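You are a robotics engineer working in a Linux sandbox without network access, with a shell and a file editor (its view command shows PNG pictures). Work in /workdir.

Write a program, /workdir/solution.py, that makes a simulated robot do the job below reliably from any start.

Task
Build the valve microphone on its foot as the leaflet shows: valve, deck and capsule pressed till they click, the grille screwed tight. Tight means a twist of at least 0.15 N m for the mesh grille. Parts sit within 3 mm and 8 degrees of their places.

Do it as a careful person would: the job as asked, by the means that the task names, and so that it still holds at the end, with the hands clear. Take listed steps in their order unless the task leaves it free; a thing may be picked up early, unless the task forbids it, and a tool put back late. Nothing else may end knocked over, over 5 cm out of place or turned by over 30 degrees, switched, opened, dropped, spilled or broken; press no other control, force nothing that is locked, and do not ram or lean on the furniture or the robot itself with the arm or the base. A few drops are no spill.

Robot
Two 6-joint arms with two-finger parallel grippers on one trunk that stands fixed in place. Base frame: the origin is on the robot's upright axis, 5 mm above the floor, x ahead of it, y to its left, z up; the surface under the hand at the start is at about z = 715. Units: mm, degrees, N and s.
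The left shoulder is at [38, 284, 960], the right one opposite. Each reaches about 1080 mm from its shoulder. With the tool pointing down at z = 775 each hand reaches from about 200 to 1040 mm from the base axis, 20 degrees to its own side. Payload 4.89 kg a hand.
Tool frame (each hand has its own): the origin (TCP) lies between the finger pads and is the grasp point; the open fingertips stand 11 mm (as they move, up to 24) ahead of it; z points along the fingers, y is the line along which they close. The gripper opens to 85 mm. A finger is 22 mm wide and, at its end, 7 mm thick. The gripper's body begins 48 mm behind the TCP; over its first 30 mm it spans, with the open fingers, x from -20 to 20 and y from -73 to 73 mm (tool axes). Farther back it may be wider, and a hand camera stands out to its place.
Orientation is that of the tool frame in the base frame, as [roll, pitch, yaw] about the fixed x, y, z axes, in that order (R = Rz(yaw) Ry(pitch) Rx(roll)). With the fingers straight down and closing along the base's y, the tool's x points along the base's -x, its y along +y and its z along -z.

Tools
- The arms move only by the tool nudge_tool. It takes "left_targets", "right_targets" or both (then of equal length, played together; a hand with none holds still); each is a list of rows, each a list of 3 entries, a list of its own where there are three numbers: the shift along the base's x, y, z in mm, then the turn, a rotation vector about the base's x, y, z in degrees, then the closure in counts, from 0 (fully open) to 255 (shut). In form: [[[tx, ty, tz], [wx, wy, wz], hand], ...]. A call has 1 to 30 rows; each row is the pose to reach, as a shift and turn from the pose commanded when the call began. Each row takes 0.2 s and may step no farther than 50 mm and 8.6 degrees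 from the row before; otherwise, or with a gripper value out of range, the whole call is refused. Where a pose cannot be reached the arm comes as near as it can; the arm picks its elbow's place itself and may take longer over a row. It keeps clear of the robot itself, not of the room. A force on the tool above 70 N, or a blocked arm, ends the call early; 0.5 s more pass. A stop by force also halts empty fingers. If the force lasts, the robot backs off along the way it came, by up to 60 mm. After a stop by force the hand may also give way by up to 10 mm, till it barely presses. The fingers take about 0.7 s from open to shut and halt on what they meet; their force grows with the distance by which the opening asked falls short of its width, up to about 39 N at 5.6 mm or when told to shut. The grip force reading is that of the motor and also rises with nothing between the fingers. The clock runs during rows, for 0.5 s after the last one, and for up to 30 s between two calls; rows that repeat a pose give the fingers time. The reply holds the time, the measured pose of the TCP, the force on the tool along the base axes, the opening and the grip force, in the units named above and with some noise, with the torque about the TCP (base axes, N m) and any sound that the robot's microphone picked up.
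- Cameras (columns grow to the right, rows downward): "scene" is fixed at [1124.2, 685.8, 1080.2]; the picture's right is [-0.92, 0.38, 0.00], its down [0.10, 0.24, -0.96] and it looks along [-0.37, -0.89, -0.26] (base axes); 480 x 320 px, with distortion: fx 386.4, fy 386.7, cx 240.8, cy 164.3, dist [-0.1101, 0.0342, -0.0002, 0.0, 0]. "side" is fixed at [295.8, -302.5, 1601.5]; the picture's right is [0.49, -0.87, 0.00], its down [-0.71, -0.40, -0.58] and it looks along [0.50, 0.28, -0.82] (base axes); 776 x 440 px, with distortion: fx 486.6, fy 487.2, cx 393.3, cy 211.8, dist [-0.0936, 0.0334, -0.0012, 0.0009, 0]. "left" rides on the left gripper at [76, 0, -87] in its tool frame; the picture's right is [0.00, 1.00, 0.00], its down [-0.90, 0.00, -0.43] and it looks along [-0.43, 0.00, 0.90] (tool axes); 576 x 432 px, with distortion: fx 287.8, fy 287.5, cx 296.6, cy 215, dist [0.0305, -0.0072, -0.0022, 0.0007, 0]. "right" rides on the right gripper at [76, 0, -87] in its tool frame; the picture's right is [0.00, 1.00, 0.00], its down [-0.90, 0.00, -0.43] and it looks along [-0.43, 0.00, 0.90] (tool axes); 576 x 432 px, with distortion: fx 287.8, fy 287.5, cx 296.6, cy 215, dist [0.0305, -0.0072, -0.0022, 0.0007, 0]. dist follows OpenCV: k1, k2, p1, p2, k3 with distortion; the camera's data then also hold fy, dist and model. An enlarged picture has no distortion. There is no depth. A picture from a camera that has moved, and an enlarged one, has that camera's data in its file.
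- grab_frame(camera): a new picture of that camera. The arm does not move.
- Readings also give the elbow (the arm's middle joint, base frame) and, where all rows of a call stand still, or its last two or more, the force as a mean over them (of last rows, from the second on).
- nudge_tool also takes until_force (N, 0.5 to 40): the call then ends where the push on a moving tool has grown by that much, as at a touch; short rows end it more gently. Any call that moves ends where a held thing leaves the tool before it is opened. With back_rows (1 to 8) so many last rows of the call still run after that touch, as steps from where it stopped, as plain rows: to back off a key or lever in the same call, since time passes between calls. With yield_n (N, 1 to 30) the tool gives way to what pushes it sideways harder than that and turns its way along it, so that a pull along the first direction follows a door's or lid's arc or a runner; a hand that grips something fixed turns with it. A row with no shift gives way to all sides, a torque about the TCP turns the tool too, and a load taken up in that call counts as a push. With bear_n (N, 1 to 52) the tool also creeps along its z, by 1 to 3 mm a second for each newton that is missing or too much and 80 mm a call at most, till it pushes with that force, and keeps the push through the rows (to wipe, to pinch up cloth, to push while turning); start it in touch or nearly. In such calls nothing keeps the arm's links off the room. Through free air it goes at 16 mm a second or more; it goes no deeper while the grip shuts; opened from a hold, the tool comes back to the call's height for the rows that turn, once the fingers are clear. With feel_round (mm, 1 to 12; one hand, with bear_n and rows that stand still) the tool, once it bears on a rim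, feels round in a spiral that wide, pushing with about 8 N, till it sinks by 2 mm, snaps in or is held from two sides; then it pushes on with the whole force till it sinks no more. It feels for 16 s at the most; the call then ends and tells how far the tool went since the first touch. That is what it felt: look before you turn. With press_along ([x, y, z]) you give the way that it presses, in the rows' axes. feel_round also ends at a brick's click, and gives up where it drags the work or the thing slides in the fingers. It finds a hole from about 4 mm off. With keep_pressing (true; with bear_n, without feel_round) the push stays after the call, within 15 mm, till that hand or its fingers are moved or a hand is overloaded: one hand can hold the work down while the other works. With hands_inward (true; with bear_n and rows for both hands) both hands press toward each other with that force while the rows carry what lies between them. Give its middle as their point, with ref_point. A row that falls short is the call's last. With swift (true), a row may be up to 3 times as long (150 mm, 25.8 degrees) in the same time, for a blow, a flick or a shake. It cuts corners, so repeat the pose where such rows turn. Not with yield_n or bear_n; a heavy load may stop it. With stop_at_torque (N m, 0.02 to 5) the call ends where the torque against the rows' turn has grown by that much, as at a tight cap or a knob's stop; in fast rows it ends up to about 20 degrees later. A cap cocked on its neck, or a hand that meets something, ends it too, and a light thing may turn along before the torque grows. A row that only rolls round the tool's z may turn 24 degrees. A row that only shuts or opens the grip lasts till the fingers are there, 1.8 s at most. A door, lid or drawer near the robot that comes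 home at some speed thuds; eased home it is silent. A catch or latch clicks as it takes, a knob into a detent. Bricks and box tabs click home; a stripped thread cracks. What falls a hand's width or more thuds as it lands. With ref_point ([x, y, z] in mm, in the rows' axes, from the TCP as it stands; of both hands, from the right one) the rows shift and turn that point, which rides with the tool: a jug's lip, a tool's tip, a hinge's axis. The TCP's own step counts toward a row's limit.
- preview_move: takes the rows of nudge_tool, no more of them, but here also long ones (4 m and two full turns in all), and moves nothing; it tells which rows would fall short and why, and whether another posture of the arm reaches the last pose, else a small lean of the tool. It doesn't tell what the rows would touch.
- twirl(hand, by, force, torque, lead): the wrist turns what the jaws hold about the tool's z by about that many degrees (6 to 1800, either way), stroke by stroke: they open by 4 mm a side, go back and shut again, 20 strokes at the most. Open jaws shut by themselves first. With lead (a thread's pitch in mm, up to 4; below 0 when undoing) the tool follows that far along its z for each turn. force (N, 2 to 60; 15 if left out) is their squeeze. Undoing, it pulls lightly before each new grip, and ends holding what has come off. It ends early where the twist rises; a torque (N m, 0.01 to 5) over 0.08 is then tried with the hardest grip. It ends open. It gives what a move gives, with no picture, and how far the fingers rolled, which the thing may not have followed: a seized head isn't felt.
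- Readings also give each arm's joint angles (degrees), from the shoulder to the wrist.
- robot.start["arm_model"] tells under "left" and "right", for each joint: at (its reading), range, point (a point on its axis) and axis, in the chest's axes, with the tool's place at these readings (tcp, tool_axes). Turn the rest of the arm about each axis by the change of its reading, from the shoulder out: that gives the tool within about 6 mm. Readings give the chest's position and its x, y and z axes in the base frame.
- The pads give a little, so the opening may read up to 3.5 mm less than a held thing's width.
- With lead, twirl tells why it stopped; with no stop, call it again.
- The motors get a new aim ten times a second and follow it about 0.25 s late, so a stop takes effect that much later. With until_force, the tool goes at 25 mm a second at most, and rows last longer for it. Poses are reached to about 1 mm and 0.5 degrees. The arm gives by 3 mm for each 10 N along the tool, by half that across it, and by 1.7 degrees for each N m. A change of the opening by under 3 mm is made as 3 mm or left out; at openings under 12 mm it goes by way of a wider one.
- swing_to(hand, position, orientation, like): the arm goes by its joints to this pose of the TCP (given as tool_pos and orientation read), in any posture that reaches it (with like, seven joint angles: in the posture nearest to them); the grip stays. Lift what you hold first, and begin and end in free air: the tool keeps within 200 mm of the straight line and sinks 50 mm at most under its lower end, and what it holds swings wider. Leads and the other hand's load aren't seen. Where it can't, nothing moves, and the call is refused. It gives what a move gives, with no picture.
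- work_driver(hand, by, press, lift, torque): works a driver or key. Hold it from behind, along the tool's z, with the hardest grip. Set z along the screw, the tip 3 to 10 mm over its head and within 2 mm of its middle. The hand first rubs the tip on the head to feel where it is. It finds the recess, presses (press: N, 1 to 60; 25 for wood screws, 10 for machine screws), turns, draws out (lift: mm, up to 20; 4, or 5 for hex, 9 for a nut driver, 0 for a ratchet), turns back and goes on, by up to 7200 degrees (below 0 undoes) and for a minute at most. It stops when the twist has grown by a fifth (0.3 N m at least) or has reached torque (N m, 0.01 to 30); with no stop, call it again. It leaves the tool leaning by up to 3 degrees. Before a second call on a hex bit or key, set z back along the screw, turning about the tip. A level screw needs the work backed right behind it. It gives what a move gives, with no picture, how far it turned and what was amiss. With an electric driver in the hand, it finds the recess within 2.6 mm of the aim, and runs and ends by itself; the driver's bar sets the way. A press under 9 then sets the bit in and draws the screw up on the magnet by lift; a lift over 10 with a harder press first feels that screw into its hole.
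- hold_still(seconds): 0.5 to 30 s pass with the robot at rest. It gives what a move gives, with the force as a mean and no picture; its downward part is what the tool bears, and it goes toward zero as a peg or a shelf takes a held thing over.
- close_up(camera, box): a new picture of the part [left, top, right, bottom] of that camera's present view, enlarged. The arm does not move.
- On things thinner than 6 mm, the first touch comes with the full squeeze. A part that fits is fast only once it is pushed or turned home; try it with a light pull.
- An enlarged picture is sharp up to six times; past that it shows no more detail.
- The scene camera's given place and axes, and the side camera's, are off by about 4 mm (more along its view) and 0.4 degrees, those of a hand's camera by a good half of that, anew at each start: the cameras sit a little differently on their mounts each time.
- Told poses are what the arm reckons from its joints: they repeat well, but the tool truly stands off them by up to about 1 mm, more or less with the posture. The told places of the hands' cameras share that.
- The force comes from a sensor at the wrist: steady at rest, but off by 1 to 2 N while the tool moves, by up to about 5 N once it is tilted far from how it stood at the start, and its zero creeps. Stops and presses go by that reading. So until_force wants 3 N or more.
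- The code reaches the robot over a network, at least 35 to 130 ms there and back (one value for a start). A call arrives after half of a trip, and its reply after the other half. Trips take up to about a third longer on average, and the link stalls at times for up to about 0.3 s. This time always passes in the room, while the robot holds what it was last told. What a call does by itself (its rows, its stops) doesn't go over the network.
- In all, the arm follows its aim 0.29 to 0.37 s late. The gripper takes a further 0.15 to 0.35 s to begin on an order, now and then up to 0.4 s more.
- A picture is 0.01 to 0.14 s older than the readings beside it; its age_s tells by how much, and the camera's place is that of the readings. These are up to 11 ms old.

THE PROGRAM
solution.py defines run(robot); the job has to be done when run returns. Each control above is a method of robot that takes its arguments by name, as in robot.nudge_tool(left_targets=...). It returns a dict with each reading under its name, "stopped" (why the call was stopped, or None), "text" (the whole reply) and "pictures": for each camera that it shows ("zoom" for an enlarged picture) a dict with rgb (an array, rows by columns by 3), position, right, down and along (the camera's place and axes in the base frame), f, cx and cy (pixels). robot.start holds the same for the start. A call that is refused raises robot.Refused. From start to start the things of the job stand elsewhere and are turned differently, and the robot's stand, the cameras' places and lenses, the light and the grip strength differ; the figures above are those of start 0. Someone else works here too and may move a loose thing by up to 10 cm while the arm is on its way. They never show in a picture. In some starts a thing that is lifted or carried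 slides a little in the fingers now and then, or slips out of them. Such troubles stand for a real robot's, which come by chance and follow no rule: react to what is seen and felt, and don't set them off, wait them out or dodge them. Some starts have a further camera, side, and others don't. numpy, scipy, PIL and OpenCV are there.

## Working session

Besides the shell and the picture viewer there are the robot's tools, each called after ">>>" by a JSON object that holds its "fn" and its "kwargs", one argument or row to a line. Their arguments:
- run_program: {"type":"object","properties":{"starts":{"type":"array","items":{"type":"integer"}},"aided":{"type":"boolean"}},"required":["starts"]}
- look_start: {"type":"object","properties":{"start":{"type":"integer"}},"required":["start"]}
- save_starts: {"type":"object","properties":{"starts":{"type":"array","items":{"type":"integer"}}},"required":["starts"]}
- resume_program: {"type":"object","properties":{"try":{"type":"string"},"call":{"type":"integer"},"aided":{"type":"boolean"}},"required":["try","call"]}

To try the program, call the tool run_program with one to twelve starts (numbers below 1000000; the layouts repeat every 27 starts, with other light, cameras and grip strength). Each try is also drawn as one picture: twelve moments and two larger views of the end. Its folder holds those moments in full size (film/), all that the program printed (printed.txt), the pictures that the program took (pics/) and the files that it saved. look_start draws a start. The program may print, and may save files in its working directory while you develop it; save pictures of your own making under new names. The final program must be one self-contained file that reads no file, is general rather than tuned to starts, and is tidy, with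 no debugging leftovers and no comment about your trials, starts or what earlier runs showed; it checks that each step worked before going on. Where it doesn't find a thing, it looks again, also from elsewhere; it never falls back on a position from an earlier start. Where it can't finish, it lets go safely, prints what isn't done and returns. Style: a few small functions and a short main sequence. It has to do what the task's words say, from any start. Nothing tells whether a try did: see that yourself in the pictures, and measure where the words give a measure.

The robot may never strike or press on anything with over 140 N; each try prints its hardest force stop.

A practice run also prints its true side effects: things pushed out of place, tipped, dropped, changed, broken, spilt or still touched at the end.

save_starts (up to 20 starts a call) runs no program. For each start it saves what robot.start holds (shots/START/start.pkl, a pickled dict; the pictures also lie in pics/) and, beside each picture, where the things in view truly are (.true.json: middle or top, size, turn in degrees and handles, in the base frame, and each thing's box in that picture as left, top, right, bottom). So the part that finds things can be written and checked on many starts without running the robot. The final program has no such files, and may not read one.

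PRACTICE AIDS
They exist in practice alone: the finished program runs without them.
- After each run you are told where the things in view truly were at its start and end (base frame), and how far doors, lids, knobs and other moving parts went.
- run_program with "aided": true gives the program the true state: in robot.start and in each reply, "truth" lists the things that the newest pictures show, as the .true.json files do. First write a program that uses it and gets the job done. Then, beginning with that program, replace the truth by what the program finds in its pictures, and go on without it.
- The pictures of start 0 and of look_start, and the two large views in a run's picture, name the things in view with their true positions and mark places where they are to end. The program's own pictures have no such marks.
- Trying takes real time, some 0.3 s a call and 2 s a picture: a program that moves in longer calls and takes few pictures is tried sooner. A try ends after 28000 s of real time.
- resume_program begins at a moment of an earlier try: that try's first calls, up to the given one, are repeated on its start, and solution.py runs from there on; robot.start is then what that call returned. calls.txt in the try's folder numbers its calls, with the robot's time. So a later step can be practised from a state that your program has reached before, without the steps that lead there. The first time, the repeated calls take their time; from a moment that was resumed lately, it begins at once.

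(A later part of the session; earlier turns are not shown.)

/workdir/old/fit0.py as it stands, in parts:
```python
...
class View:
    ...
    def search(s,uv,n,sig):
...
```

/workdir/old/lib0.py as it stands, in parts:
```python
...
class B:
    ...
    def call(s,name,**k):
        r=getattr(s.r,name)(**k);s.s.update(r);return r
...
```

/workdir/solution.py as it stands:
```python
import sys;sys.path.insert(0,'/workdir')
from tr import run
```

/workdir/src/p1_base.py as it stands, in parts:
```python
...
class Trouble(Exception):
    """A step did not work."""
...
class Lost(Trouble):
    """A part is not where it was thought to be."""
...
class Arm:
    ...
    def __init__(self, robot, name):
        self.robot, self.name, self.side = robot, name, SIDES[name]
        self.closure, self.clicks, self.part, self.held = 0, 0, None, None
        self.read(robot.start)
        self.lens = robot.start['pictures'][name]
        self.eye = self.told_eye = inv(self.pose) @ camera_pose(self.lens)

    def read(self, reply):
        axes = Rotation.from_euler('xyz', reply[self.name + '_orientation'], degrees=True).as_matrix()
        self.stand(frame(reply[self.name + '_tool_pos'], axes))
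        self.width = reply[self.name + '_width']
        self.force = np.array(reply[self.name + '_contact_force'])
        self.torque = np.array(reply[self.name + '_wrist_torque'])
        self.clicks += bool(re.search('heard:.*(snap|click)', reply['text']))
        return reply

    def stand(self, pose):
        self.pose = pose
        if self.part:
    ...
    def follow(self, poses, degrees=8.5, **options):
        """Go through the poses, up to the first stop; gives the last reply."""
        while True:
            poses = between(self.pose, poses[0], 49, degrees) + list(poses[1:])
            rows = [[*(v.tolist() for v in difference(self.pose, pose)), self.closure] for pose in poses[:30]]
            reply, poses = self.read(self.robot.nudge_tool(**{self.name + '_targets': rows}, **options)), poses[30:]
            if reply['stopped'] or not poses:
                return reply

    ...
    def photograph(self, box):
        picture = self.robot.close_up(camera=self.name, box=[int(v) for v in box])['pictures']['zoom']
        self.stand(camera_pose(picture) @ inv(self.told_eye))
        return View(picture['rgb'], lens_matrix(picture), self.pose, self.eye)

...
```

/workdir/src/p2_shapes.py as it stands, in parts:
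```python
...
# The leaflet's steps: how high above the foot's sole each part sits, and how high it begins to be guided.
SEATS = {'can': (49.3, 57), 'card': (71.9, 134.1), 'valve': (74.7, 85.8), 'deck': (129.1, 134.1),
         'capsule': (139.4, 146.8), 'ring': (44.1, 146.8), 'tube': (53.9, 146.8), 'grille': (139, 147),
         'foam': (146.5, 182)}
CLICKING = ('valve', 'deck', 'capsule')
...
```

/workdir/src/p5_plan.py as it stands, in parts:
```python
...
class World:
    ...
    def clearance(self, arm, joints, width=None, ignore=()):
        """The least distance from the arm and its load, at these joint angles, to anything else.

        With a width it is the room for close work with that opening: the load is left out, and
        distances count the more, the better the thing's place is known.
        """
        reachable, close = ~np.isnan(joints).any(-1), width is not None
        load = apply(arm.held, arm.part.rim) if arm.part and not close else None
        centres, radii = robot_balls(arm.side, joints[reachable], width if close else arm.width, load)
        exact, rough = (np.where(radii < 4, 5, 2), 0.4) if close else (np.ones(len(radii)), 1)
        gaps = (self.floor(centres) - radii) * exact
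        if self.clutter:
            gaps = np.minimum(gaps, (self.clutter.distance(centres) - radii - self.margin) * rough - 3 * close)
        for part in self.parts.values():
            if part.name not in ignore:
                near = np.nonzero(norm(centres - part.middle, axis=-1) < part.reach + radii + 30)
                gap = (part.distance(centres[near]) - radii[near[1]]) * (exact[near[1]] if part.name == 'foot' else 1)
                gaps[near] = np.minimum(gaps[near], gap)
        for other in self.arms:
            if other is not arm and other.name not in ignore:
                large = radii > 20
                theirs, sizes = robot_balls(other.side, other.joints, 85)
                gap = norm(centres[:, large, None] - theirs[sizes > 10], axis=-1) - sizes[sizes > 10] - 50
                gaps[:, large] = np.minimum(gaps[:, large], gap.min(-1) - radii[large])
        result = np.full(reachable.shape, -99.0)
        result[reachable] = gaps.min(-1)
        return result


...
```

```bash
cd /workdir && cat src/p9_job.py; cat tr.py mk.py
```

```text
# ---------------------------------------------------------------- handling the parts

def examine(world, arm, part):
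    """Measure a loose part from close by; gives it as it is, and the views."""
    others = world.others(part)
    arm.open_to(85)
    views = views_of(world, arm, part.middle, part.reach + 14, (200, 260), 2, 20)
    fits = [copy.copy(part)] + [placed(part, part.pose @ end_for_end(part))] * (part.name in ('can', 'deck'))
    for fit in fits:
        fit.support = locate(fit, views, [4, 4, 3, 3, 3, 0.01, 1], fit.pose[:3, :3], others, 85, slack=9,
                             reaches=(1.3, 0.8, 0.5, 0.3, 0.2))
    part = max((slide(fit, views, hiders=others) for fit in fits), key=lambda fit: fit.evidence)
    if part.support < 0.45:
        raise Lost('the %s is not where it was' % part.name)
    if part.name == 'card':
        part = keyed(part, views, others)
    elif not part.spin_known:
        up = part.pose[2, :3]
        part.pose = part.pose @ turn(z=np.degrees(np.arctan2(up[1], up[0])))
    world.parts[part.name] = part
    return part, views


def keyed(part, views, hiders=()):
    """The part, turned so that its two holes lie as the views show them."""
    part = spun(part, views, hiders)
    locate(part, views, [0.5, 0.5, 0.5, 0.5, 0.5, 4, 0.01], part.pose[:3, :3], hiders)
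    part.spin_known = True
    return part


def pick(world, arm, part, grip, views):
    """Take the part with this grip, after a last look, and lift it."""
    arm.open_to(min(grip.width + OPENING, 85))
    travel(world, arm, part.pose @ grip.pose @ shift(z=-STANDOFF))
    last, others = arm.look(part.middle, part.reach + 10), world.others(part)
    spread = [1, 1, 1, 0.5, 0.5, 2 if part.name == 'card' else 0.01, 0.7]
    if locate(copy.copy(part), [last], spread, part.pose[:3, :3], others, arm.width, slack=2) < 0.4:
        raise Lost('the %s has been moved' % part.name)
    locate(part, views + [last], spread, part.pose[:3, :3], others, arm.width)
    arm.go(part.pose @ grip.pose @ shift(z=-25), until_force=8)
    arm.go(part.pose @ grip.pose, mm=2.5, until_force=6)
    arm.part, arm.held = world.parts.pop(part.name), inv(arm.pose) @ part.pose
    arm.held[1, 3] -= apply(arm.held, grip.pose[None, :3, 3] * UP)[0, 1]
    arm.open_to(grip.width - 5 if part.name == 'foam' else 0)
    if abs(arm.width + 2 - grip.width) > 4.5:
        let_go(world, arm)
        raise Lost('the fingers missed the %s' % part.name)
    arm.go(shift(z=headroom(world, part.pose)) @ arm.pose, mm=15)
    check_hold(arm)


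def check_hold(arm):
    """See how the part now sits between the fingers."""
    part = arm.part
    views = [arm.look(part.middle, part.reach + 9)]
    across, axis = arm.pose[:3, 1], part.pose[:3, 2]
    axes = Rotation.from_matrix(np.c_[np.cross(across, axis), across, axis]).as_matrix()
    spin = 3 if part.name == 'card' else 0.01
    firm, slid = copy.copy(part), copy.copy(part)
    firm.support = locate(firm, views, [1, 0.5, 0.4, 0.3, 1, spin, 0.2], axes, width=arm.width, slack=1.5)
    slid.support = locate(slid, views, [4, 0.5, 4, 0.5, 6, spin, 0.2], axes, width=arm.width, slack=9,
                          reaches=(2, 1.3, 0.8, 0.5, 0.3, 0.2))
    fit = slid if slid.support > firm.support + 0.05 else firm
    if fit.support > 0.4:
        arm.part, arm.held = fit, inv(arm.pose) @ fit.pose
    elif part.name != 'foam':
        raise Trouble('the %s does not sit in the fingers as it should' % part.name)


def let_go(world, arm):
    """Open the fingers a little and draw them back."""
    if arm.part:
        world.parts[arm.part.name], arm.part = arm.part, None
    arm.open_to(min(arm.width + OPENING, 85))
    arm.go(arm.pose @ shift(z=-STANDOFF), mm=15)


def best_turn(world, arm, goals):
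    """Of these poses for the held part, the one with the most room for the arm."""
    rise = headroom(world, goals[0])
    poses = np.array(goals) @ inv(arm.held)
    costs = awkwardness(world, arm, poses, arm.width + 2, rise)
    if costs.min() >= NEVER:
        raise NoWay('the %s cannot be put there with this grip' % arm.part.name)
    return goals[np.argmin(costs + 0.2 * norm(poses[:, :3, 0] - arm.pose[:3, 0], axis=1))]


def set_down(world, arm):
    """Put the held part on a free spot: upright if the grip allows, else on its side."""
    part = arm.part
    across = arm.held[1, :3]
    level = turn(z=-np.degrees(np.arctan2(-across[0], across[1])))
    for tilts in ((0,), (90, -90), (180,)):
        with contextlib.suppress(NoWay):
            goal = best_turn(world, arm, [pose @ level for stand in stands(world, arm, part, tilts) for pose in spins(stand)])
            travel(world, arm, shift(z=45) @ goal @ inv(arm.held))
            arm.move(shift(z=-8) @ goal @ inv(arm.held), mm=3, until_force=4)
            return let_go(world, arm)
    raise NoWay('there is no place to put the %s down' % part.name)


def show_underside(world, arm):
    """Let the other hand's camera find the holes under the held deck."""
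    viewer = world.partner(arm)
    poses = [frame((x, 30 * arm.side + y, world.table + z)) @ turn(z=-yaw * arm.side) @ turn(y=-tilt) @ DOWN
             for z in (230, 280) for y in (0, 100) for x in (560, 480) for yaw, tilt in ((90, 60), (70, 70))]
    poses = [pose for pose in poses if world.clearance(arm, joints_for(arm.side, pose[None]))[0] > 30]
    for _ in visit(world, arm, poses):
        deck = arm.part
        spots = viewpoints(world, viewer, deck.middle, (260, 310), 999, (50, 60, 70, 80), (0,), 25)
        spots.sort(key=lambda pose: unit((pose @ viewer.eye)[:3, 3] - deck.middle) @ deck.pose[:3, 2])
        for _ in visit(world, viewer, spots[:6:2]):
            views, fit = [viewer.look(deck.middle, deck.reach + 14)], copy.copy(deck)
            if locate(fit, views, [4, 4, 4, 1, 1, 0.01, 0.5], fit.pose[:3, :3], slack=9) > 0.35:
                angle = difference(deck.pose, keyed(fit, views).pose)[1] @ deck.pose[:3, 2]
                arm.held, deck.spin_known = arm.held @ turn(z=angle), True
                return park(world, viewer, world.foot.middle)
        park(world, viewer, world.foot.middle)
    raise Trouble('the holes under the deck were not seen')


# ---------------------------------------------------------------- building

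def check_foot(world, arm):
    """Measure the foot from where the hand stands; if it is gone from there, seek it."""
    foot, held = copy.copy(world.foot), [arm.part] if arm.part else []
    foot.pose = shift(z=world.level(foot.middle[None])[0] - foot.pose[2, 3]) @ foot.pose
    views = [arm.look(foot.pose[:3, 3] + UP * 0.45 * foot.height, 0.9 * foot.reach)]
    if locate(foot, views, [2, 2, 0.5, 0.01, 0.01, 2, 0.01], hiders=held, width=arm.width, slack=6,
              reaches=(1.3, 0.8, 0.5, 0.3, 0.2)) < 0.45:
        raise Trouble('the foot is not where it was')
    world.parts['foot'] = foot


def lower(world, arm, seat):
    """Bring the held part over its seat, given in the foot's frame, and down; tells whether it got there."""
    name = arm.part.name
    height, guided = np.array(SEATS[name]) * world.size

    def tool(above):
        return world.foot.pose @ shift(z=above) @ seat @ inv(arm.held)
    travel(world, arm, tool(world.foot.height - height + 20))
    for above in sorted({world.foot.height + 12, guided + 6}, reverse=True):
        arm.ease(tool(above - height), until_force=5)
        check_hold(arm)
        check_foot(world, arm)
    arm.go(tool(guided - height + 3))
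    short = {'grille': 6, 'foam': 25}.get(name, 2.5)
    for feel in range(4):
        if feel:
            arm.bear([arm.pose] * 3, 9, feel_round=2)
        arm.move(shift(z=tool(-5)[2, 3] - arm.pose[2, 3]) @ arm.pose if feel else tool(-5), mm=2.5, until_force=4)
        if arm.pose[2, 3] < tool(short)[2, 3]:
            return True
    return False


def insert(world, arm):
    """Put the held part on the foot and let go of it."""
    part = arm.part
    goals = [pose for seat in seats(world, part) for pose in spins(seat)[::12 if part.name in KEYED else 1]]
    seat = inv(world.foot.pose) @ best_turn(world, arm, goals)
    for _ in range(3):
        if lower(world, arm, seat):
            let_go(world, arm)
            return check_seat(world, arm, world.parts[part.name])
        arm.go(shift(z=headroom(world, arm.part.pose)) @ arm.pose, mm=10)
    raise Trouble('the %s does not go into its place' % part.name)


def check_seat(world, arm, part):
    """Look at a part on the foot; gives how far it stands above its seat."""
    views = [arm.look(part.middle, part.reach + 15)]
    support = locate(part, views, [0.7, 0.7, 3, 0.5, 0.5, 0.01, 0.2], hiders=[world.foot], width=arm.width, slack=5)
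    if support < 0.4:
        raise Lost('the %s is not on the foot' % part.name)
    return part.middle[2] - part.height / 2 - seats(world, part)[0][2, 3]


def press(world, arm, part, forces):
    """Push on the part's top with the shut fingers, harder and harder, till it clicks."""
    options = [(cost + extra, pose) for *tilt, cost in TILTS[:5]
               for poses in [spins(part.pose) @ pads_at(part.height + 2, 0, *tilt)]
               for pose, extra in zip(poses, awkwardness(world, arm, poses, 0, 40, [part.name])
                                      + 0.2 * norm(poses[:, :3, 0] - arm.pose[:3, 0], axis=1))]
    cost, goal = min(options, key=lambda option: option[0])
    if cost >= NEVER:
        raise NoWay('there is no room to press the %s' % part.name)
    arm.open_to(0)
    travel(world, arm, shift(z=25) @ goal)
    clicks = arm.clicks
    arm.move(shift(z=-12) @ goal, mm=2.5, until_force=4)
    for force in forces:
        if arm.clicks == clicks:
            arm.bear([shift(z=arm.pose[2, 3] - goal[2, 3]) @ goal] * 8, force)
    arm.go(shift(z=35) @ goal, mm=10)
    arm.open_to(60)


def plan_stroke(world, arm, grille):
    """The grip's width, and the tool poses of as long a clockwise stroke on the grille as the arm can make."""
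    axis = frame(grille.pose[:3, 3], world.foot.pose[:3, :3])
    for grip in grips(grille):
        poses = axis @ np.array([turn(z=-angle) for angle in range(0, 600, 8)]) @ grip.pose
        free = awkwardness(world, arm, poses, grip.width, 5, [grille.name]) < 15
        runs = [[pose for pose, _ in run] for usable, run in itertools.groupby(zip(poses, free), lambda pair: pair[1])
                if usable]
        if runs and len(max(runs, key=len)) > 7:
            return grip.width, max(runs, key=len)[:30]
    raise NoWay('there is no room to turn the grille')


def screw(world, arm, grille):
    """Run the grille down stroke by stroke; then tighten it, bearing down so that the foot does not turn along."""
    width, stroke = plan_stroke(world, arm, grille)
    arm.open_to(width + OPENING)
    travel(world, arm, stroke[0] @ shift(z=-STANDOFF))
    arm.go(stroke[0], mm=5, until_force=6)
    snug, push = False, 9
    for _ in range(400 // len(stroke)):
        zero = arm.torque[2]
        arm.open_to(0)
        if abs(arm.width + 2 - width) > 4.5:
            raise Lost('the fingers missed the grille')
        if snug:
            for pose in stroke[1:]:
                unhindered(arm.bear([pose] * 3, push))
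                if arm.torque[2] - zero > TIGHT:
                    return let_go(world, arm)
            snug, push = False, min(push + 4, 20)
        else:
            snug = arm.bear(stroke[1:], 3, stop_at_torque=0.08)['stopped']
        reached = np.argmin([norm(difference(arm.pose, pose)[1]) for pose in stroke])
        arm.open_to(width + OPENING)
        unhindered(arm.follow(stroke[reached::-1]))
    raise Trouble('the grille does not get tight')


TIGHT = 0.28


def fetch(world, name):
    """End with the part in the building hand, held so that it can be built in; turn or pass it over if need be."""
    builder, helper = world.builder, world.partner(world.builder)
    for _ in range(4):
        for arm in (builder, helper):
            park(world, world.partner(arm), world.foot.middle)
            part = world.parts[name]
            if not plan_grasp(world, arm, part, stands(world, arm, part, (0, 90, -90))):
                continue
            part, views = examine(world, arm, part)
            grip = plan_grasp(world, arm, part, seats(world, part)) if arm is builder else None
            if grip:
                return pick(world, arm, part, grip, views)
            grip = (plan_grasp(world, arm, part, stands(world, arm, part, (0,)))
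                    or plan_grasp(world, arm, part, stands(world, arm, part, (90, -90))))
            if grip:
                pick(world, arm, part, grip, views)
                set_down(world, arm)
                break
        else:
            break
    raise NoWay('the %s cannot be gripped' % name)


def build_in(world, name):
    """Do one step of the leaflet."""
    arm = world.builder
    fetch(world, name)
    if name == 'deck':
        show_underside(world, arm)
    clicks = arm.clicks
    above = insert(world, arm)
    part = world.parts[name]
    if name in CLICKING and arm.clicks == clicks:
        press(world, arm, part, (12, 20, 28, 36, 44, 52))
        if arm.clicks == clicks:
            raise Trouble('the %s did not click' % name)
    elif name == 'foam':
        press(world, arm, part, (4, 6))
    elif name == 'grille':
        screw(world, arm, part)
    above = check_seat(world, arm, part)
    if abs(above) > 2.5:
        raise Trouble('the %s sits %.1f mm off its seat' % (name, above))
    world.parts['foot'] = Part('foot', world.size, world.foot.pose, (*world.foot.built, world.parts.pop(name).name))


def run(robot):
    world = World([Arm(robot, name) for name in SIDES])
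    survey(world)
    for name in SEATS:
        build_in(world, name)
"development runner: traces mic.py, saves overlays and checkpoints"
import sys,time,traceback,os
os.environ['OPENBLAS_NUM_THREADS']='1'
from dev import *
cv2.setNumThreads(1)
S=dict(t=0,n=0,d=0,t0=time.time());LOG=None
def log(*a):
    global LOG
    LOG=LOG or open('log.txt','w');print('%4d %6.1f'%(S['n'],S['t']),' '*S['d'],*a,file=LOG,flush=True)
class Proxy:
    def __init__(s,r): s.r=r;s.start=r.start;s.Refused=r.Refused
    def __getattr__(s,k):
        f=getattr(s.r,k)
        def g(**a):
            S['n']+=1;r=f(**a);S['t']=r.get('time',S['t']);S['last']=r
            heard=re.findall('heard:.*',r['text']);opt={x:y for x,y in a.items() if x in('bear_n','until_force','feel_round','stop_at_torque')}
            if r['stopped'] or heard or 'bear_n' in a:
                h='left' if 'left_targets' in a else 'right'
                log('>',h[0],opt,r.get(h+'_tool_pos'),'F',r.get(h+'_contact_force'),'M',r.get(h+'_wrist_torque'),'w',r.get(h+'_width'),(r['stopped'] or '')[:(45 if 'changed by' in (r['stopped'] or '') else 170)],*heard)
            return r
        return g
def brief(x):
    if isinstance(x,(Part,Arm)): return x.name
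    if isinstance(x,str): return x
    if isinstance(x,Grip): return 'grip(tilt %d cost %.0f)'%(np.degrees(np.arccos(-x.pose[2,2]*.99999))*np.sign(-x.pose[2,0]+1e-9),x.cost)
    if isinstance(x,(float,bool,np.floating)): return '%.2f'%x
    return ''
def trace(name):
    f=getattr(mic,name)
    def g(*a,**k):
        log(name,*filter(None,map(brief,a)));S['d']+=1
        try:
            r=f(*a,**k)
            if brief(r): log('=',brief(r))
            return r
        except Trouble as e:
            if not hasattr(e,'told'): e.told=1;log('!!',type(e).__name__,e)
            raise
        finally: S['d']-=1
    setattr(mic,name,g)
_locate=mic.locate
def locate2(part,views,spread,axes=np.eye(3),hiders=(),width=None,**k):
    p0=part.pose;m0=part.middle;r=_locate(part,views,spread,axes,hiders,width,**k);who=sys._getframe(1).f_code.co_name
    if who not in('likeliest','likely_feet'):
        for v in views[-2:]: show(v,[part],f'{who}_{part.name} {r:.2f}',hiders,width)
        log('fit#%d'%N[0],who,part.name,len(views),'%.2f'%r,(part.middle-m0)@axes,difference(p0,part.pose)[1]@axes,'sw %.2f'%part.swell)
    return r
mic.locate=locate2
def checkpoint(world,tag):
    robot=world.arms[0].robot;r=robot.hold_still(seconds=.5);os.makedirs('/workdir/ck',exist_ok=True)
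    pickle.dump((world,S['n']),open(f'/workdir/ck/{start_no()}_{r["time"]}.pkl','wb'))
    log('CHECKPOINT',tag,'real %.0f'%(time.time()-S['t0']));S.setdefault('ck',[]).append(f"{tag[:4]}@{S['n']}")
def run(robot):
    for n in 'map_bench find_foot find_parts examine plan_grasp pick set_down show_underside lower insert check_seat press screw fetch let_go seek_foot recover move_foot'.split():
        if hasattr(mic,n): trace(n)
    robot=Proxy(robot);survey0,build0=mic.survey,mic.build_in
    def survey(world):
        if robot.start['time']<1: survey0(world);log(world.builder.name,world.size,{k:p.middle.round().tolist() for k,p in world.parts.items()});return
        t=robot.start['time'];f=min(glob.glob(f'/workdir/ck/{start_no()}_*.pkl'),key=lambda f:abs(float(f[:-4].split('_')[-1])-t))
        w,S['n']=pickle.load(open(f,'rb'));world.__dict__.update(w.__dict__)
        for a in world.arms: a.robot=robot;a.read(robot.start)
    def build_in(world,name):
        if name in world.foot.built: return
        if os.path.exists('/workdir/CK'): checkpoint(world,name)
        log('=====',name);S['world']=world;return build0(world,name)
    mic.survey,mic.build_in=survey,build_in
    try: mic.run(robot)
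    except Exception as e: log(traceback.format_exc());print('EXC',repr(e))
    w=S.get('world');print('built',w and len(w.foot.built),'t',S['t'],'real %.0f'%(time.time()-S['t0']),*S.get('ck',[])[-2:])
import glob,sys
src=''.join(open(f).read() for f in sorted(glob.glob('/workdir/src/p*.py')))
open('/workdir/mic.py','w').write(src)
if 'final' in sys.argv: open('/workdir/solution.py','w').write(src)
print(src.count('\n'),'lines')
```

```bash
cd /workdir && cat dev.py t9.py t10.py; ls data runs | head -100
```

```text
import os,re,pickle,glob,json,numpy as np,cv2
import mic
from mic import *
np.set_printoptions(suppress=True,linewidth=200,precision=2)
def start_no(): return int(re.search(r'start(\d+)',os.getcwd()).group(1))
def short(n): return {'windscreen':'foam'}.get(n.split()[-1],n.split()[-1])
def truth_of(s):
    th={}
    for f in glob.glob(f'/workdir/shots/{s}/pics/*.true.json'):
        for t in json.load(open(f))['things']: th[short(t['name'])]=t
    f=f'/workdir/runs/008_start{s}/out.pkl'
    if os.path.exists(f):
        for k,t in pickle.load(open(f,'rb'))[0].items(): th.setdefault(short(k),t)
    if s in(7,15): th['foot']['centre']=list(th['foot']['centre']);th['foot']['size']=[{7:118,15:112}[s]]
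    return th
N=[0]
def show(view,parts,tag,hiders=(),width=None):
    im=(np.sqrt(view.rgb[...,::-1]/255)*255).astype('u1').copy()
    for p in parts:
        e=visible_edges(p,view,hiders,width)
        if len(e)==0: continue
        uv,n=view.trace(inv(view.pose)@p.pose,e)
        for q in uv: cv2.circle(im,tuple(np.round(q*16).astype(int).clip(-9999,99999).tolist()),10,(0,255,0),-1,cv2.LINE_AA,4)
    cv2.putText(im,tag,(3,14),0,.5,(0,255,255),1)
    os.makedirs('dbg',exist_ok=True);N[0]+=1;cv2.imwrite(f'dbg/{N[0]:03d}_{tag.split()[0]}.jpg',im)
def aim(arm,point,axes,distance):
    "tool pose with these axes whose camera looks at point"
    return frame(point-axes[:3,:3]@(arm.eye[:3,3]+distance*arm.eye[:3,2]),axes[:3,:3])
class Count:
    "robot proxy that knows the time of the last reply"
    def __init__(s,r): s.r=r;s.start=r.start;s.Refused=r.Refused;s.n=0
    def __getattr__(s,k):
        f=getattr(s.r,k)
        def g(**a): s.n+=1;return f(**a)
        return g
def save(robot,world,tag,*more):
    r=robot.hold_still(seconds=.5)
    for a in world.arms: a.robot=None
    os.makedirs('/workdir/ck',exist_ok=True)
    pickle.dump((world,more),open(f'/workdir/ck/{start_no()}_{r["time"]}.pkl','wb'))
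    for a in world.arms: a.robot=robot
    print('CHECKPOINT',tag,'call',robot.n,'t',r['time'],flush=True)
def load(robot):
    t=robot.start['time'];f=min(glob.glob(f'/workdir/ck/{start_no()}_*.pkl'),key=lambda f:abs(float(f[:-4].split('_')[-1])-t))
    print('loaded',f,t);world,more=pickle.load(open(f,'rb'))
    for a in world.arms: a.robot=robot;a.read(robot.start)
    return world,more
def _get(v):
    d={k:x for k,x in v.__dict__.items() if k in('rgb','matrix','tool','eye','f','centre','size')};d['rgb']=cv2.imencode('.png',v.rgb)[1];return d
def _lget(l): return l.args
def _lset(l,a): l.__dict__.update(a) if isinstance(a,dict) else l.__init__(*a)
_linit=Lathe.__init__
def _linit2(l,*a): _linit(l,*a);l.args=a
Lathe.__init__=_linit2;Lathe.__getstate__=_lget;Lathe.__setstate__=_lset
def _set(v,d): v.__dict__.update(d);v.rgb=cv2.imdecode(d['rgb'],1)
View.__getstate__=_get;View.__setstate__=_set
def _cget(c): return {k:x for k,x in c.__dict__.items() if k!='field'}
def _cset(c,d): c.__dict__.update(d);c.field=ndimage.distance_transform_edt(~c.solid,c.CELL).astype('f4')
Clutter.__getstate__=_cget;Clutter.__setstate__=_cset
def _aget(a): return {k:x for k,x in a.__dict__.items() if k!='robot'}
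Arm.__getstate__=_aget
def true_foot(T):
    v=T['valve'];return frame(v['centre'][:2]+[v['foot_top_z'][0]])@turn(z=v['yaw'])@shift(105)
def offline(n,k=None):
    w=pickle.load(open(f'/workdir/data/y{n}.pkl','rb'));m=pickle.load(open(f'/workdir/data/m{n}.pkl','rb'));w.margin=0
    for a,q in zip(w.arms,m['joints']): a.part=None;a.pose=chain(a.side,q)[0]
    w.builder=w.arms[m['k'] if k is None else k]
    w.parts={k:Part(k,p.size,p.pose) for k,p in w.parts.items()};redraw(w)
    pose, half = w.board
    w.ground = cv2.convexHull(np.float32([*apply(pose, grid(1, 2) * (*half, 0)), *(part.middle for part in w.parts.values())])[:, :2].copy())
    for part in w.others(w.foot):
        up=part.pose[2,:3];part.pose=part.pose@turn(z=np.degrees(np.arctan2(up[1], up[0])))
    return w
def blame(w,arm,q,width,ignore):
    c,r=robot_balls(arm.side,q,width);d={'floor':w.floor(c)-r,'clutter':w.clutter.distance(c)-r-11}
    for p in w.parts.values():
        if p.name not in ignore: d[p.name]=p.distance(c)-r
    k=min(d,key=lambda k:d[k].min());i=d[k].argmin();return k,round(float(d[k][i]),1),int(r[i]),c[i].round().tolist()
def topmap(w,tag=''):
    h=w.clutter.solid.sum(-1)*10+w.clutter.CORNER[2]-w.table
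    im=cv2.applyColorMap((h.clip(0,400)/400*255).astype('u1'),cv2.COLORMAP_JET);im[h<10]=40
    im=cv2.resize(im,None,fx=4,fy=4,interpolation=cv2.INTER_NEAREST)
    px=lambda p:tuple(((np.array(p[:2])-w.clutter.CORNER[:2]+5)*.4).astype(int)[::-1].tolist())
    if w.board: cv2.polylines(im,[np.array([px(p) for p in apply(w.board[0],grid(1,2)[[0,1,3,2]]*(*w.board[1],0))])],True,(200,200,200))
    for p in w.parts.values(): cv2.circle(im,px(p.middle),int(p.radius*.4),(255,255,255))
    im=im[::-1,::-1].copy();H,W=im.shape[:2]
    for p in w.parts.values(): u,v=px(p.middle);cv2.putText(im,p.name[:3],(W-u+6,H-v),0,.35,(0,255,255))
    for y in range(-800,801,200): u,v=px((220,y));cv2.putText(im,str(y),(W-u-10,H-v),0,.35,(255,255,255))
    for x in range(400,1300,200): u,v=px((x,680));cv2.putText(im,str(x),(W-u,H-v),0,.35,(255,255,255))
    cv2.putText(im,tag,(130,20),0,.7,(255,255,255),2);return im[:,120:-40]
import sys,time
from dev import *
cv2.setNumThreads(1)
def desc(part,g):
    if not g: return '-'
    z=g.pose[:3,2];return '%d/%d(%.0f)'%(np.degrees(np.arccos(-z[2]))*np.sign(-g.pose[2,0]+1e-9),np.degrees(np.arccos(-(part.pose@g.pose)[2,2])),g.cost)
for n in map(int,sys.argv[1:]):
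    w=pickle.load(open(f'data/y{n}.pkl','rb'));m=pickle.load(open(f'data/m{n}.pkl','rb'));w.margin=0;t=time.time()
    for a,q in zip(w.arms,m['joints']): a.part=None;a.pose=chain(a.side,q)[0]
    w.builder=b=w.arms[m['k']];h=w.partner(b);b.pose=frame((300,b.side*350,1200))@DOWN
    w.parts={k:Part(k,p.size,p.pose) for k,p in w.parts.items()};redraw(w)
    pose, half = w.board
    w.ground = cv2.convexHull(np.float32([*apply(pose, grid(1, 2) * (*half, 0)), *(part.middle for part in w.parts.values())])[:, :2].copy())
    out=[];built=()
    for name in SEATS:
        part=w.parts[name];up=part.pose[2,:3];part.pose=part.pose@turn(z=np.degrees(np.arctan2(up[1], up[0])));part.spin_known=name=='card'
        g=plan_grasp(w,b,part,seats(w,part));s=name[:4]+' '+desc(part,g)
        if not g:
            for a in (b,h):
                for tl in ((0,),(90,-90)):
                    g=g or plan_grasp(w,a,part,stands(w,a,part,tl))
                    if g: break
                if g: break
            s+=f' {a.name}{tl[0]} '+desc(part,g);q=placed(part,stands(w,a,part,tl)[0]);s+=' @%s '%q.pose[:2,3].round()+desc(q,plan_grasp(w,b,q,seats(w,q)))
        if name=='grille':
            part.pose=seats(w,part)[0];st=plan_stroke(w,b,part)[1];s+=' stroke %d t%d'%(len(st),np.degrees(np.arccos(-st[0][2,2])))
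        out.append(s);built+=(name,);del w.parts[name];w.parts['foot']=Part('foot',w.size,w.foot.pose,built)
    print(n,b.name,' | '.join(out),'%.0fs'%(time.time()-t),flush=True)
import sys
from dev import *
for spec in sys.argv[1:]:
    n,name=spec.split(':');w=offline(int(n));part=w.parts[name]
    print(spec,part.middle.round(),'axis',part.pose[:3,2],[int(norm((part.middle-arm_base(a.side))[:2])) for a in w.arms])
    for a in w.arms:
        res=[]
        for g in grips(part):
            P=part.pose@BEARINGS@g.pose;q=joints_for(a.side,P)
            for i in np.nonzero(~np.isnan(q[:,0]))[0]:
                if P[i,2,2]<-.3: res.append((blame(w,a,q[i],g.width+OPENING,[name]),int(np.degrees(np.arccos(-P[i,2,2]*.99999))),q[i].round().tolist()))
        res.sort(key=lambda r:-r[0][1]);print('  ',a.name,len(res),*res[:2],sep='\n     ' if res else ' ')
data:
m0.pkl
m1.pkl
m10.pkl
m11.pkl
m16.pkl
m2.pkl
m3.pkl
m4.pkl
m5.pkl
m6.pkl
m8.pkl
m9.pkl
w0.pkl
w1.pkl
w10.pkl
w11.pkl
w16.pkl
w2.pkl
w3.pkl
w4.pkl
w5.pkl
w6.pkl
w8.pkl
w9.pkl
x0.pkl
x1.pkl
x10.pkl
x11.pkl
x16.pkl
x2.pkl
x3.pkl
x4.pkl
x5.pkl
x6.pkl
x8.pkl
x9.pkl
y0.pkl
y1.pkl
y10.pkl
y11.pkl
y16.pkl
y2.pkl
y3.pkl
y4.pkl
y5.pkl
y6.pkl
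y8.pkl
y9.pkl

runs:
002_start0
003_start0
005_start0
006_start3
007_start15
008_start15
008_start2
008_start7
009_start2
010_start15
010_start7
011_start15
012_start15
012_start7
013_start7
014_start15
015_start15
016_start0
016_start6
017_start0
017_start6
019_start0
019_start1
019_start2
019_start3
019_start4
019_start5
019_start6
019_start7
019_start8
019_start9
020_start1
020_start3
020_start6
021_start1
021_start6
022_start1
023_start0
023_start1
023_start10
023_start11
023_start16
023_start2
023_start3
023_start4
023_start5
023_start8
023_start9
024_start3
```

View /workdir/start0/pics/000_side.png

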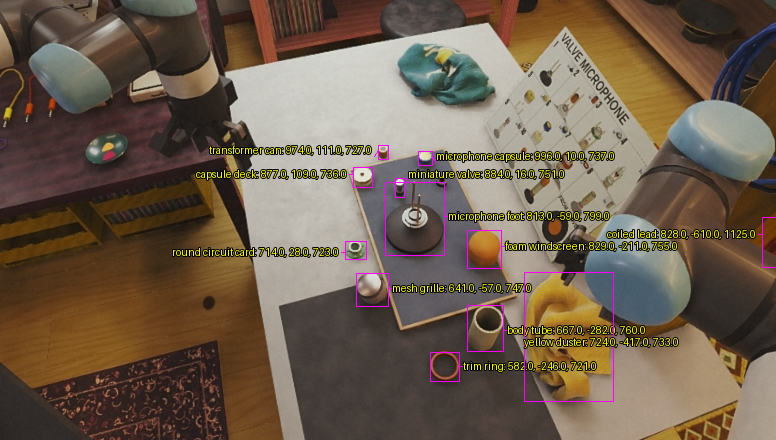

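```bash
cd /workdir && grep -E '=====|  > |^ *[0-9]+ +[0-9.]+ +(>|= )' runs/024_start3/log.txt | grep -v 'grip(' | cut -c1-200 | tail -50; ls runs/024_start3; cat runs/024_start3/printed.txt | head -30
```

```text
 185  254.4   = 0.43
 186  255.7  ===== valve
 209  293.3    > l {'until_force': 4} [766.9, 23.3, 861.2] F [0.5, 0.1, 0.9] M [-0.02, 0.05, 0.0] w 18.5 stopped in row 8 (left hand): the force on th
 209  293.3    = 1.00
 212  296.1    = 2.37
 212  296.1   = 2.37
 215  302.3   > l {'until_force': 4} [766.6, 23.0, 887.6] F [0.0, 0.2, 1.4] M [-0.02, 0.01, 0.01] w 0.0 stopped in row 14 (left hand): the force on t
 216  304.6   > l {'bear_n': 12} [766.8, 22.9, 886.9] F [0.2, 0.3, 10.6] M [-0.03, 0.04, 0.0] w 0.0 
 217  306.9   > l {'bear_n': 20} [767.1, 23.0, 886.5] F [-0.5, -0.4, 20.8] M [0.04, -0.07, 0.02] w 0.0 
 218  309.1   > l {'bear_n': 28} [766.8, 23.5, 885.2] F [-0.3, -0.5, 28.3] M [0.04, 0.0, 0.01] w 0.0  heard: snap
 221  312.4   = 1.04
 222  313.6  ===== deck
 249  370.3    > l {'until_force': 4} [766.3, 23.9, 900.2] F [-0.4, -0.3, 1.9] M [0.08, -0.06, 0.04] w 40.8 stopped in row 6 (left hand): the force on th
 249  370.3    = 1.00
 252  373.1    = 0.68
 252  373.1   = 0.68
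 255  379.7   > l {'until_force': 4} [766.4, 24.1, 914.8] F [-0.5, 0.4, 1.4] M [-0.06, -0.04, 0.01] w 0.0 stopped in row 14 (left hand): the force on t
 256  382.0   > l {'bear_n': 12} [766.2, 23.8, 913.9] F [-1.7, 1.8, 13.2] M [-0.02, 0.17, 0.01] w 0.0  heard: snap
 259  385.2   = -0.36
 260  386.5  ===== capsule
 283  421.3    > l {'until_force': 4} [763.0, 24.9, 918.2] F [0.7, 0.4, 2.4] M [0.02, 0.17, -0.05] w 31.2 stopped in row 7 (left hand): the force on th
 283  421.3    = 1.00
 286  424.3    = 2.16
 286  424.3   = 2.16
 289  431.3   > l {'until_force': 4} [765.7, 23.7, 927.5] F [-1.1, 0.7, 1.2] M [-0.11, -0.11, 0.02] w 0.0 stopped in row 14 (left hand): the force on t
 290  433.6   > l {'bear_n': 12} [765.7, 23.7, 927.4] F [-4.7, 3.0, 11.8] M [0.03, 0.12, 0.0] w 0.0 
 291  435.9   > l {'bear_n': 20} [765.7, 23.6, 927.3] F [-6.5, 3.7, 20.7] M [0.1, 0.16, -0.01] w 0.0 
 292  438.2   > l {'bear_n': 28} [765.8, 23.6, 927.2] F [-7.3, 4.2, 27.6] M [0.12, 0.22, -0.01] w 0.0 
 293  440.5   > l {'bear_n': 36} [765.9, 23.6, 927.0] F [-6.7, 3.5, 37.0] M [0.12, 0.24, -0.01] w 0.0 
 294  442.8   > l {'bear_n': 44} [766.1, 23.6, 926.1] F [-9.5, 5.4, 43.9] M [0.2, 0.42, -0.01] w 0.0  heard: snap
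 297  446.0   = 1.36
 298  447.3  ===== ring
 320  480.4    > l {'until_force': 4} [761.2, 24.1, 900.9] F [2.1, 0.1, 0.6] M [0.04, 0.31, -0.07] w 49.2 stopped in row 9 (left hand): the force on th
 321  493.1    > l {'bear_n': 9, 'feel_round': 2} [761.5, 24.3, 820.9] F [1.1, 0.6, 0.8] M [0.01, 0.21, -0.08] w 49.2 
 322  494.8    > l {'until_force': 4} [761.5, 24.2, 811.6] F [-1.4, 1.4, 2.5] M [0.02, 0.3, -0.09] w 49.2 stopped in row 6 (left hand): the force on th
 323  512.3    > l {'bear_n': 9, 'feel_round': 2} [760.7, 25.4, 806.8] F [-6.3, 8.1, 7.9] M [0.03, 0.25, -0.1] w 48.8 
 324  513.5    > l {'until_force': 4} [760.7, 25.3, 806.8] F [-4.7, 3.7, 2.6] M [0.09, 0.24, -0.03] w 48.8 stopped in row 3 (left hand): the force on th
 324  513.5    = 1.00
 327  516.5    = 0.80
 327  516.5   = 0.80
 328  516.5   = 0.75
 329  517.9  ===== tube
 353  562.3    > l {'until_force': 4} [767.5, 23.6, 867.8] F [-1.1, 0.3, 1.0] M [-0.03, -0.14, 0.01] w 49.5 stopped in row 12 (left hand): the force on t
 353  562.3    = 1.00
 356  565.1    = 0.75
 356  565.1   = 0.75
 357  565.1   = 0.72
 358  566.5  ===== grille
 371  596.0    > l {} [509.1, 49.7, 806.6] F [0.0, 0.2, 0.0] M [-0.04, -0.01, -0.01] w 37.2 stopped in row 3 (left hand): the held thing left the tool; the commanded pose is now the measured one
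    log('=====',name);S['world']=world;return build0(world,name)
calls.txt
dbg
film
film.png
log.txt
pics
printed.txt
solution.py
EXC Trouble('stopped in row 3 (left hand): the held thing left the tool; the commanded pose is now the measured one')
built 7 t 596.0 real 775 tube@329 gril@358
```

```bash
cd /workdir && mkdir -p bak/c6 && cp src/*.py bak/c6/ && python3 - <<'EOF'
import re
def sub(f,a,b,n=1):
    s=open(f).read();assert s.count(a)>=1,(f,a);open(f,'w').write(s.replace(a,b) if n==0 else s.replace(a,b,n))
f='src/p1_base.py'
sub(f,'''        self.closure, self.clicks, self.part, self.held = 0, 0, None, None
''','''        self.closure, self.opening, self.clicks, self.part, self.held = 0, 85, 0, None, None
''')
sub(f,'''    def read(self, reply):
''','''    def call(self, tool, **arguments):
        try:
            return getattr(self.robot, tool)(**arguments)
        except self.robot.Refused as refusal:
            raise Trouble('%s was refused: %s' % (tool, refusal)) from None

    def read(self, reply):
''')
sub(f,'''        self.clicks += bool(re.search('heard:.*(snap|click)', reply['text']))
''','''        self.clicks += bool(re.search('heard:.*(snap|click)', reply['text']))
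        if self.part and ('left the tool' in (reply['stopped'] or '') or self.width < 4):
            name, self.part = self.part.name, None
            raise Lost('the %s slipped out of the fingers' % name)
''')
sub(f,'''            reply, poses = self.read(self.robot.nudge_tool(**{self.name + '_targets': rows}, **options)), poses[30:]
''','''            reply, poses = self.read(self.call('nudge_tool', **{self.name + '_targets': rows}, **options)), poses[30:]
''')
sub(f,"self.robot.close_up(camera=self.name,","self.call('close_up', camera=self.name,")
f='src/p2_shapes.py'
sub(f,'''SEATS = {'can': (49.3, 57), 'card': (71.9, 134.1), 'valve': (74.7, 85.8), 'deck': (129.1, 134.1),
         'capsule': (139.4, 146.8), 'ring': (44.1, 146.8), 'tube': (53.9, 146.8), 'grille': (139, 147),
         'foam': (146.5, 182)}''','''SEATS = {'can': (49.6, 57), 'card': (72.2, 134.1), 'valve': (75.5, 85.8), 'deck': (128.9, 134.1),
         'capsule': (140.3, 146.8), 'ring': (44.4, 146.8), 'tube': (54.3, 146.8), 'grille': (139, 147),
         'foam': (146.5, 182)}''')
f='src/p5_plan.py'
sub(f,"if part.name not in ignore:","if part.name not in ignore and part is not arm.part:")
EOF
grep -n "start3" -r ck -l | head; ls ck | head -50; du -sh ck runs data
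```

```text
3_158.8.pkl
3_213.7.pkl
3_255.7.pkl
3_313.6.pkl
3_386.5.pkl
3_447.3.pkl
3_517.9.pkl
3_566.5.pkl
5_155.8.pkl
5_195.5.pkl
5_261.6.pkl
5_324.1.pkl
160M	ck
589M	runs
1.7G	data
```

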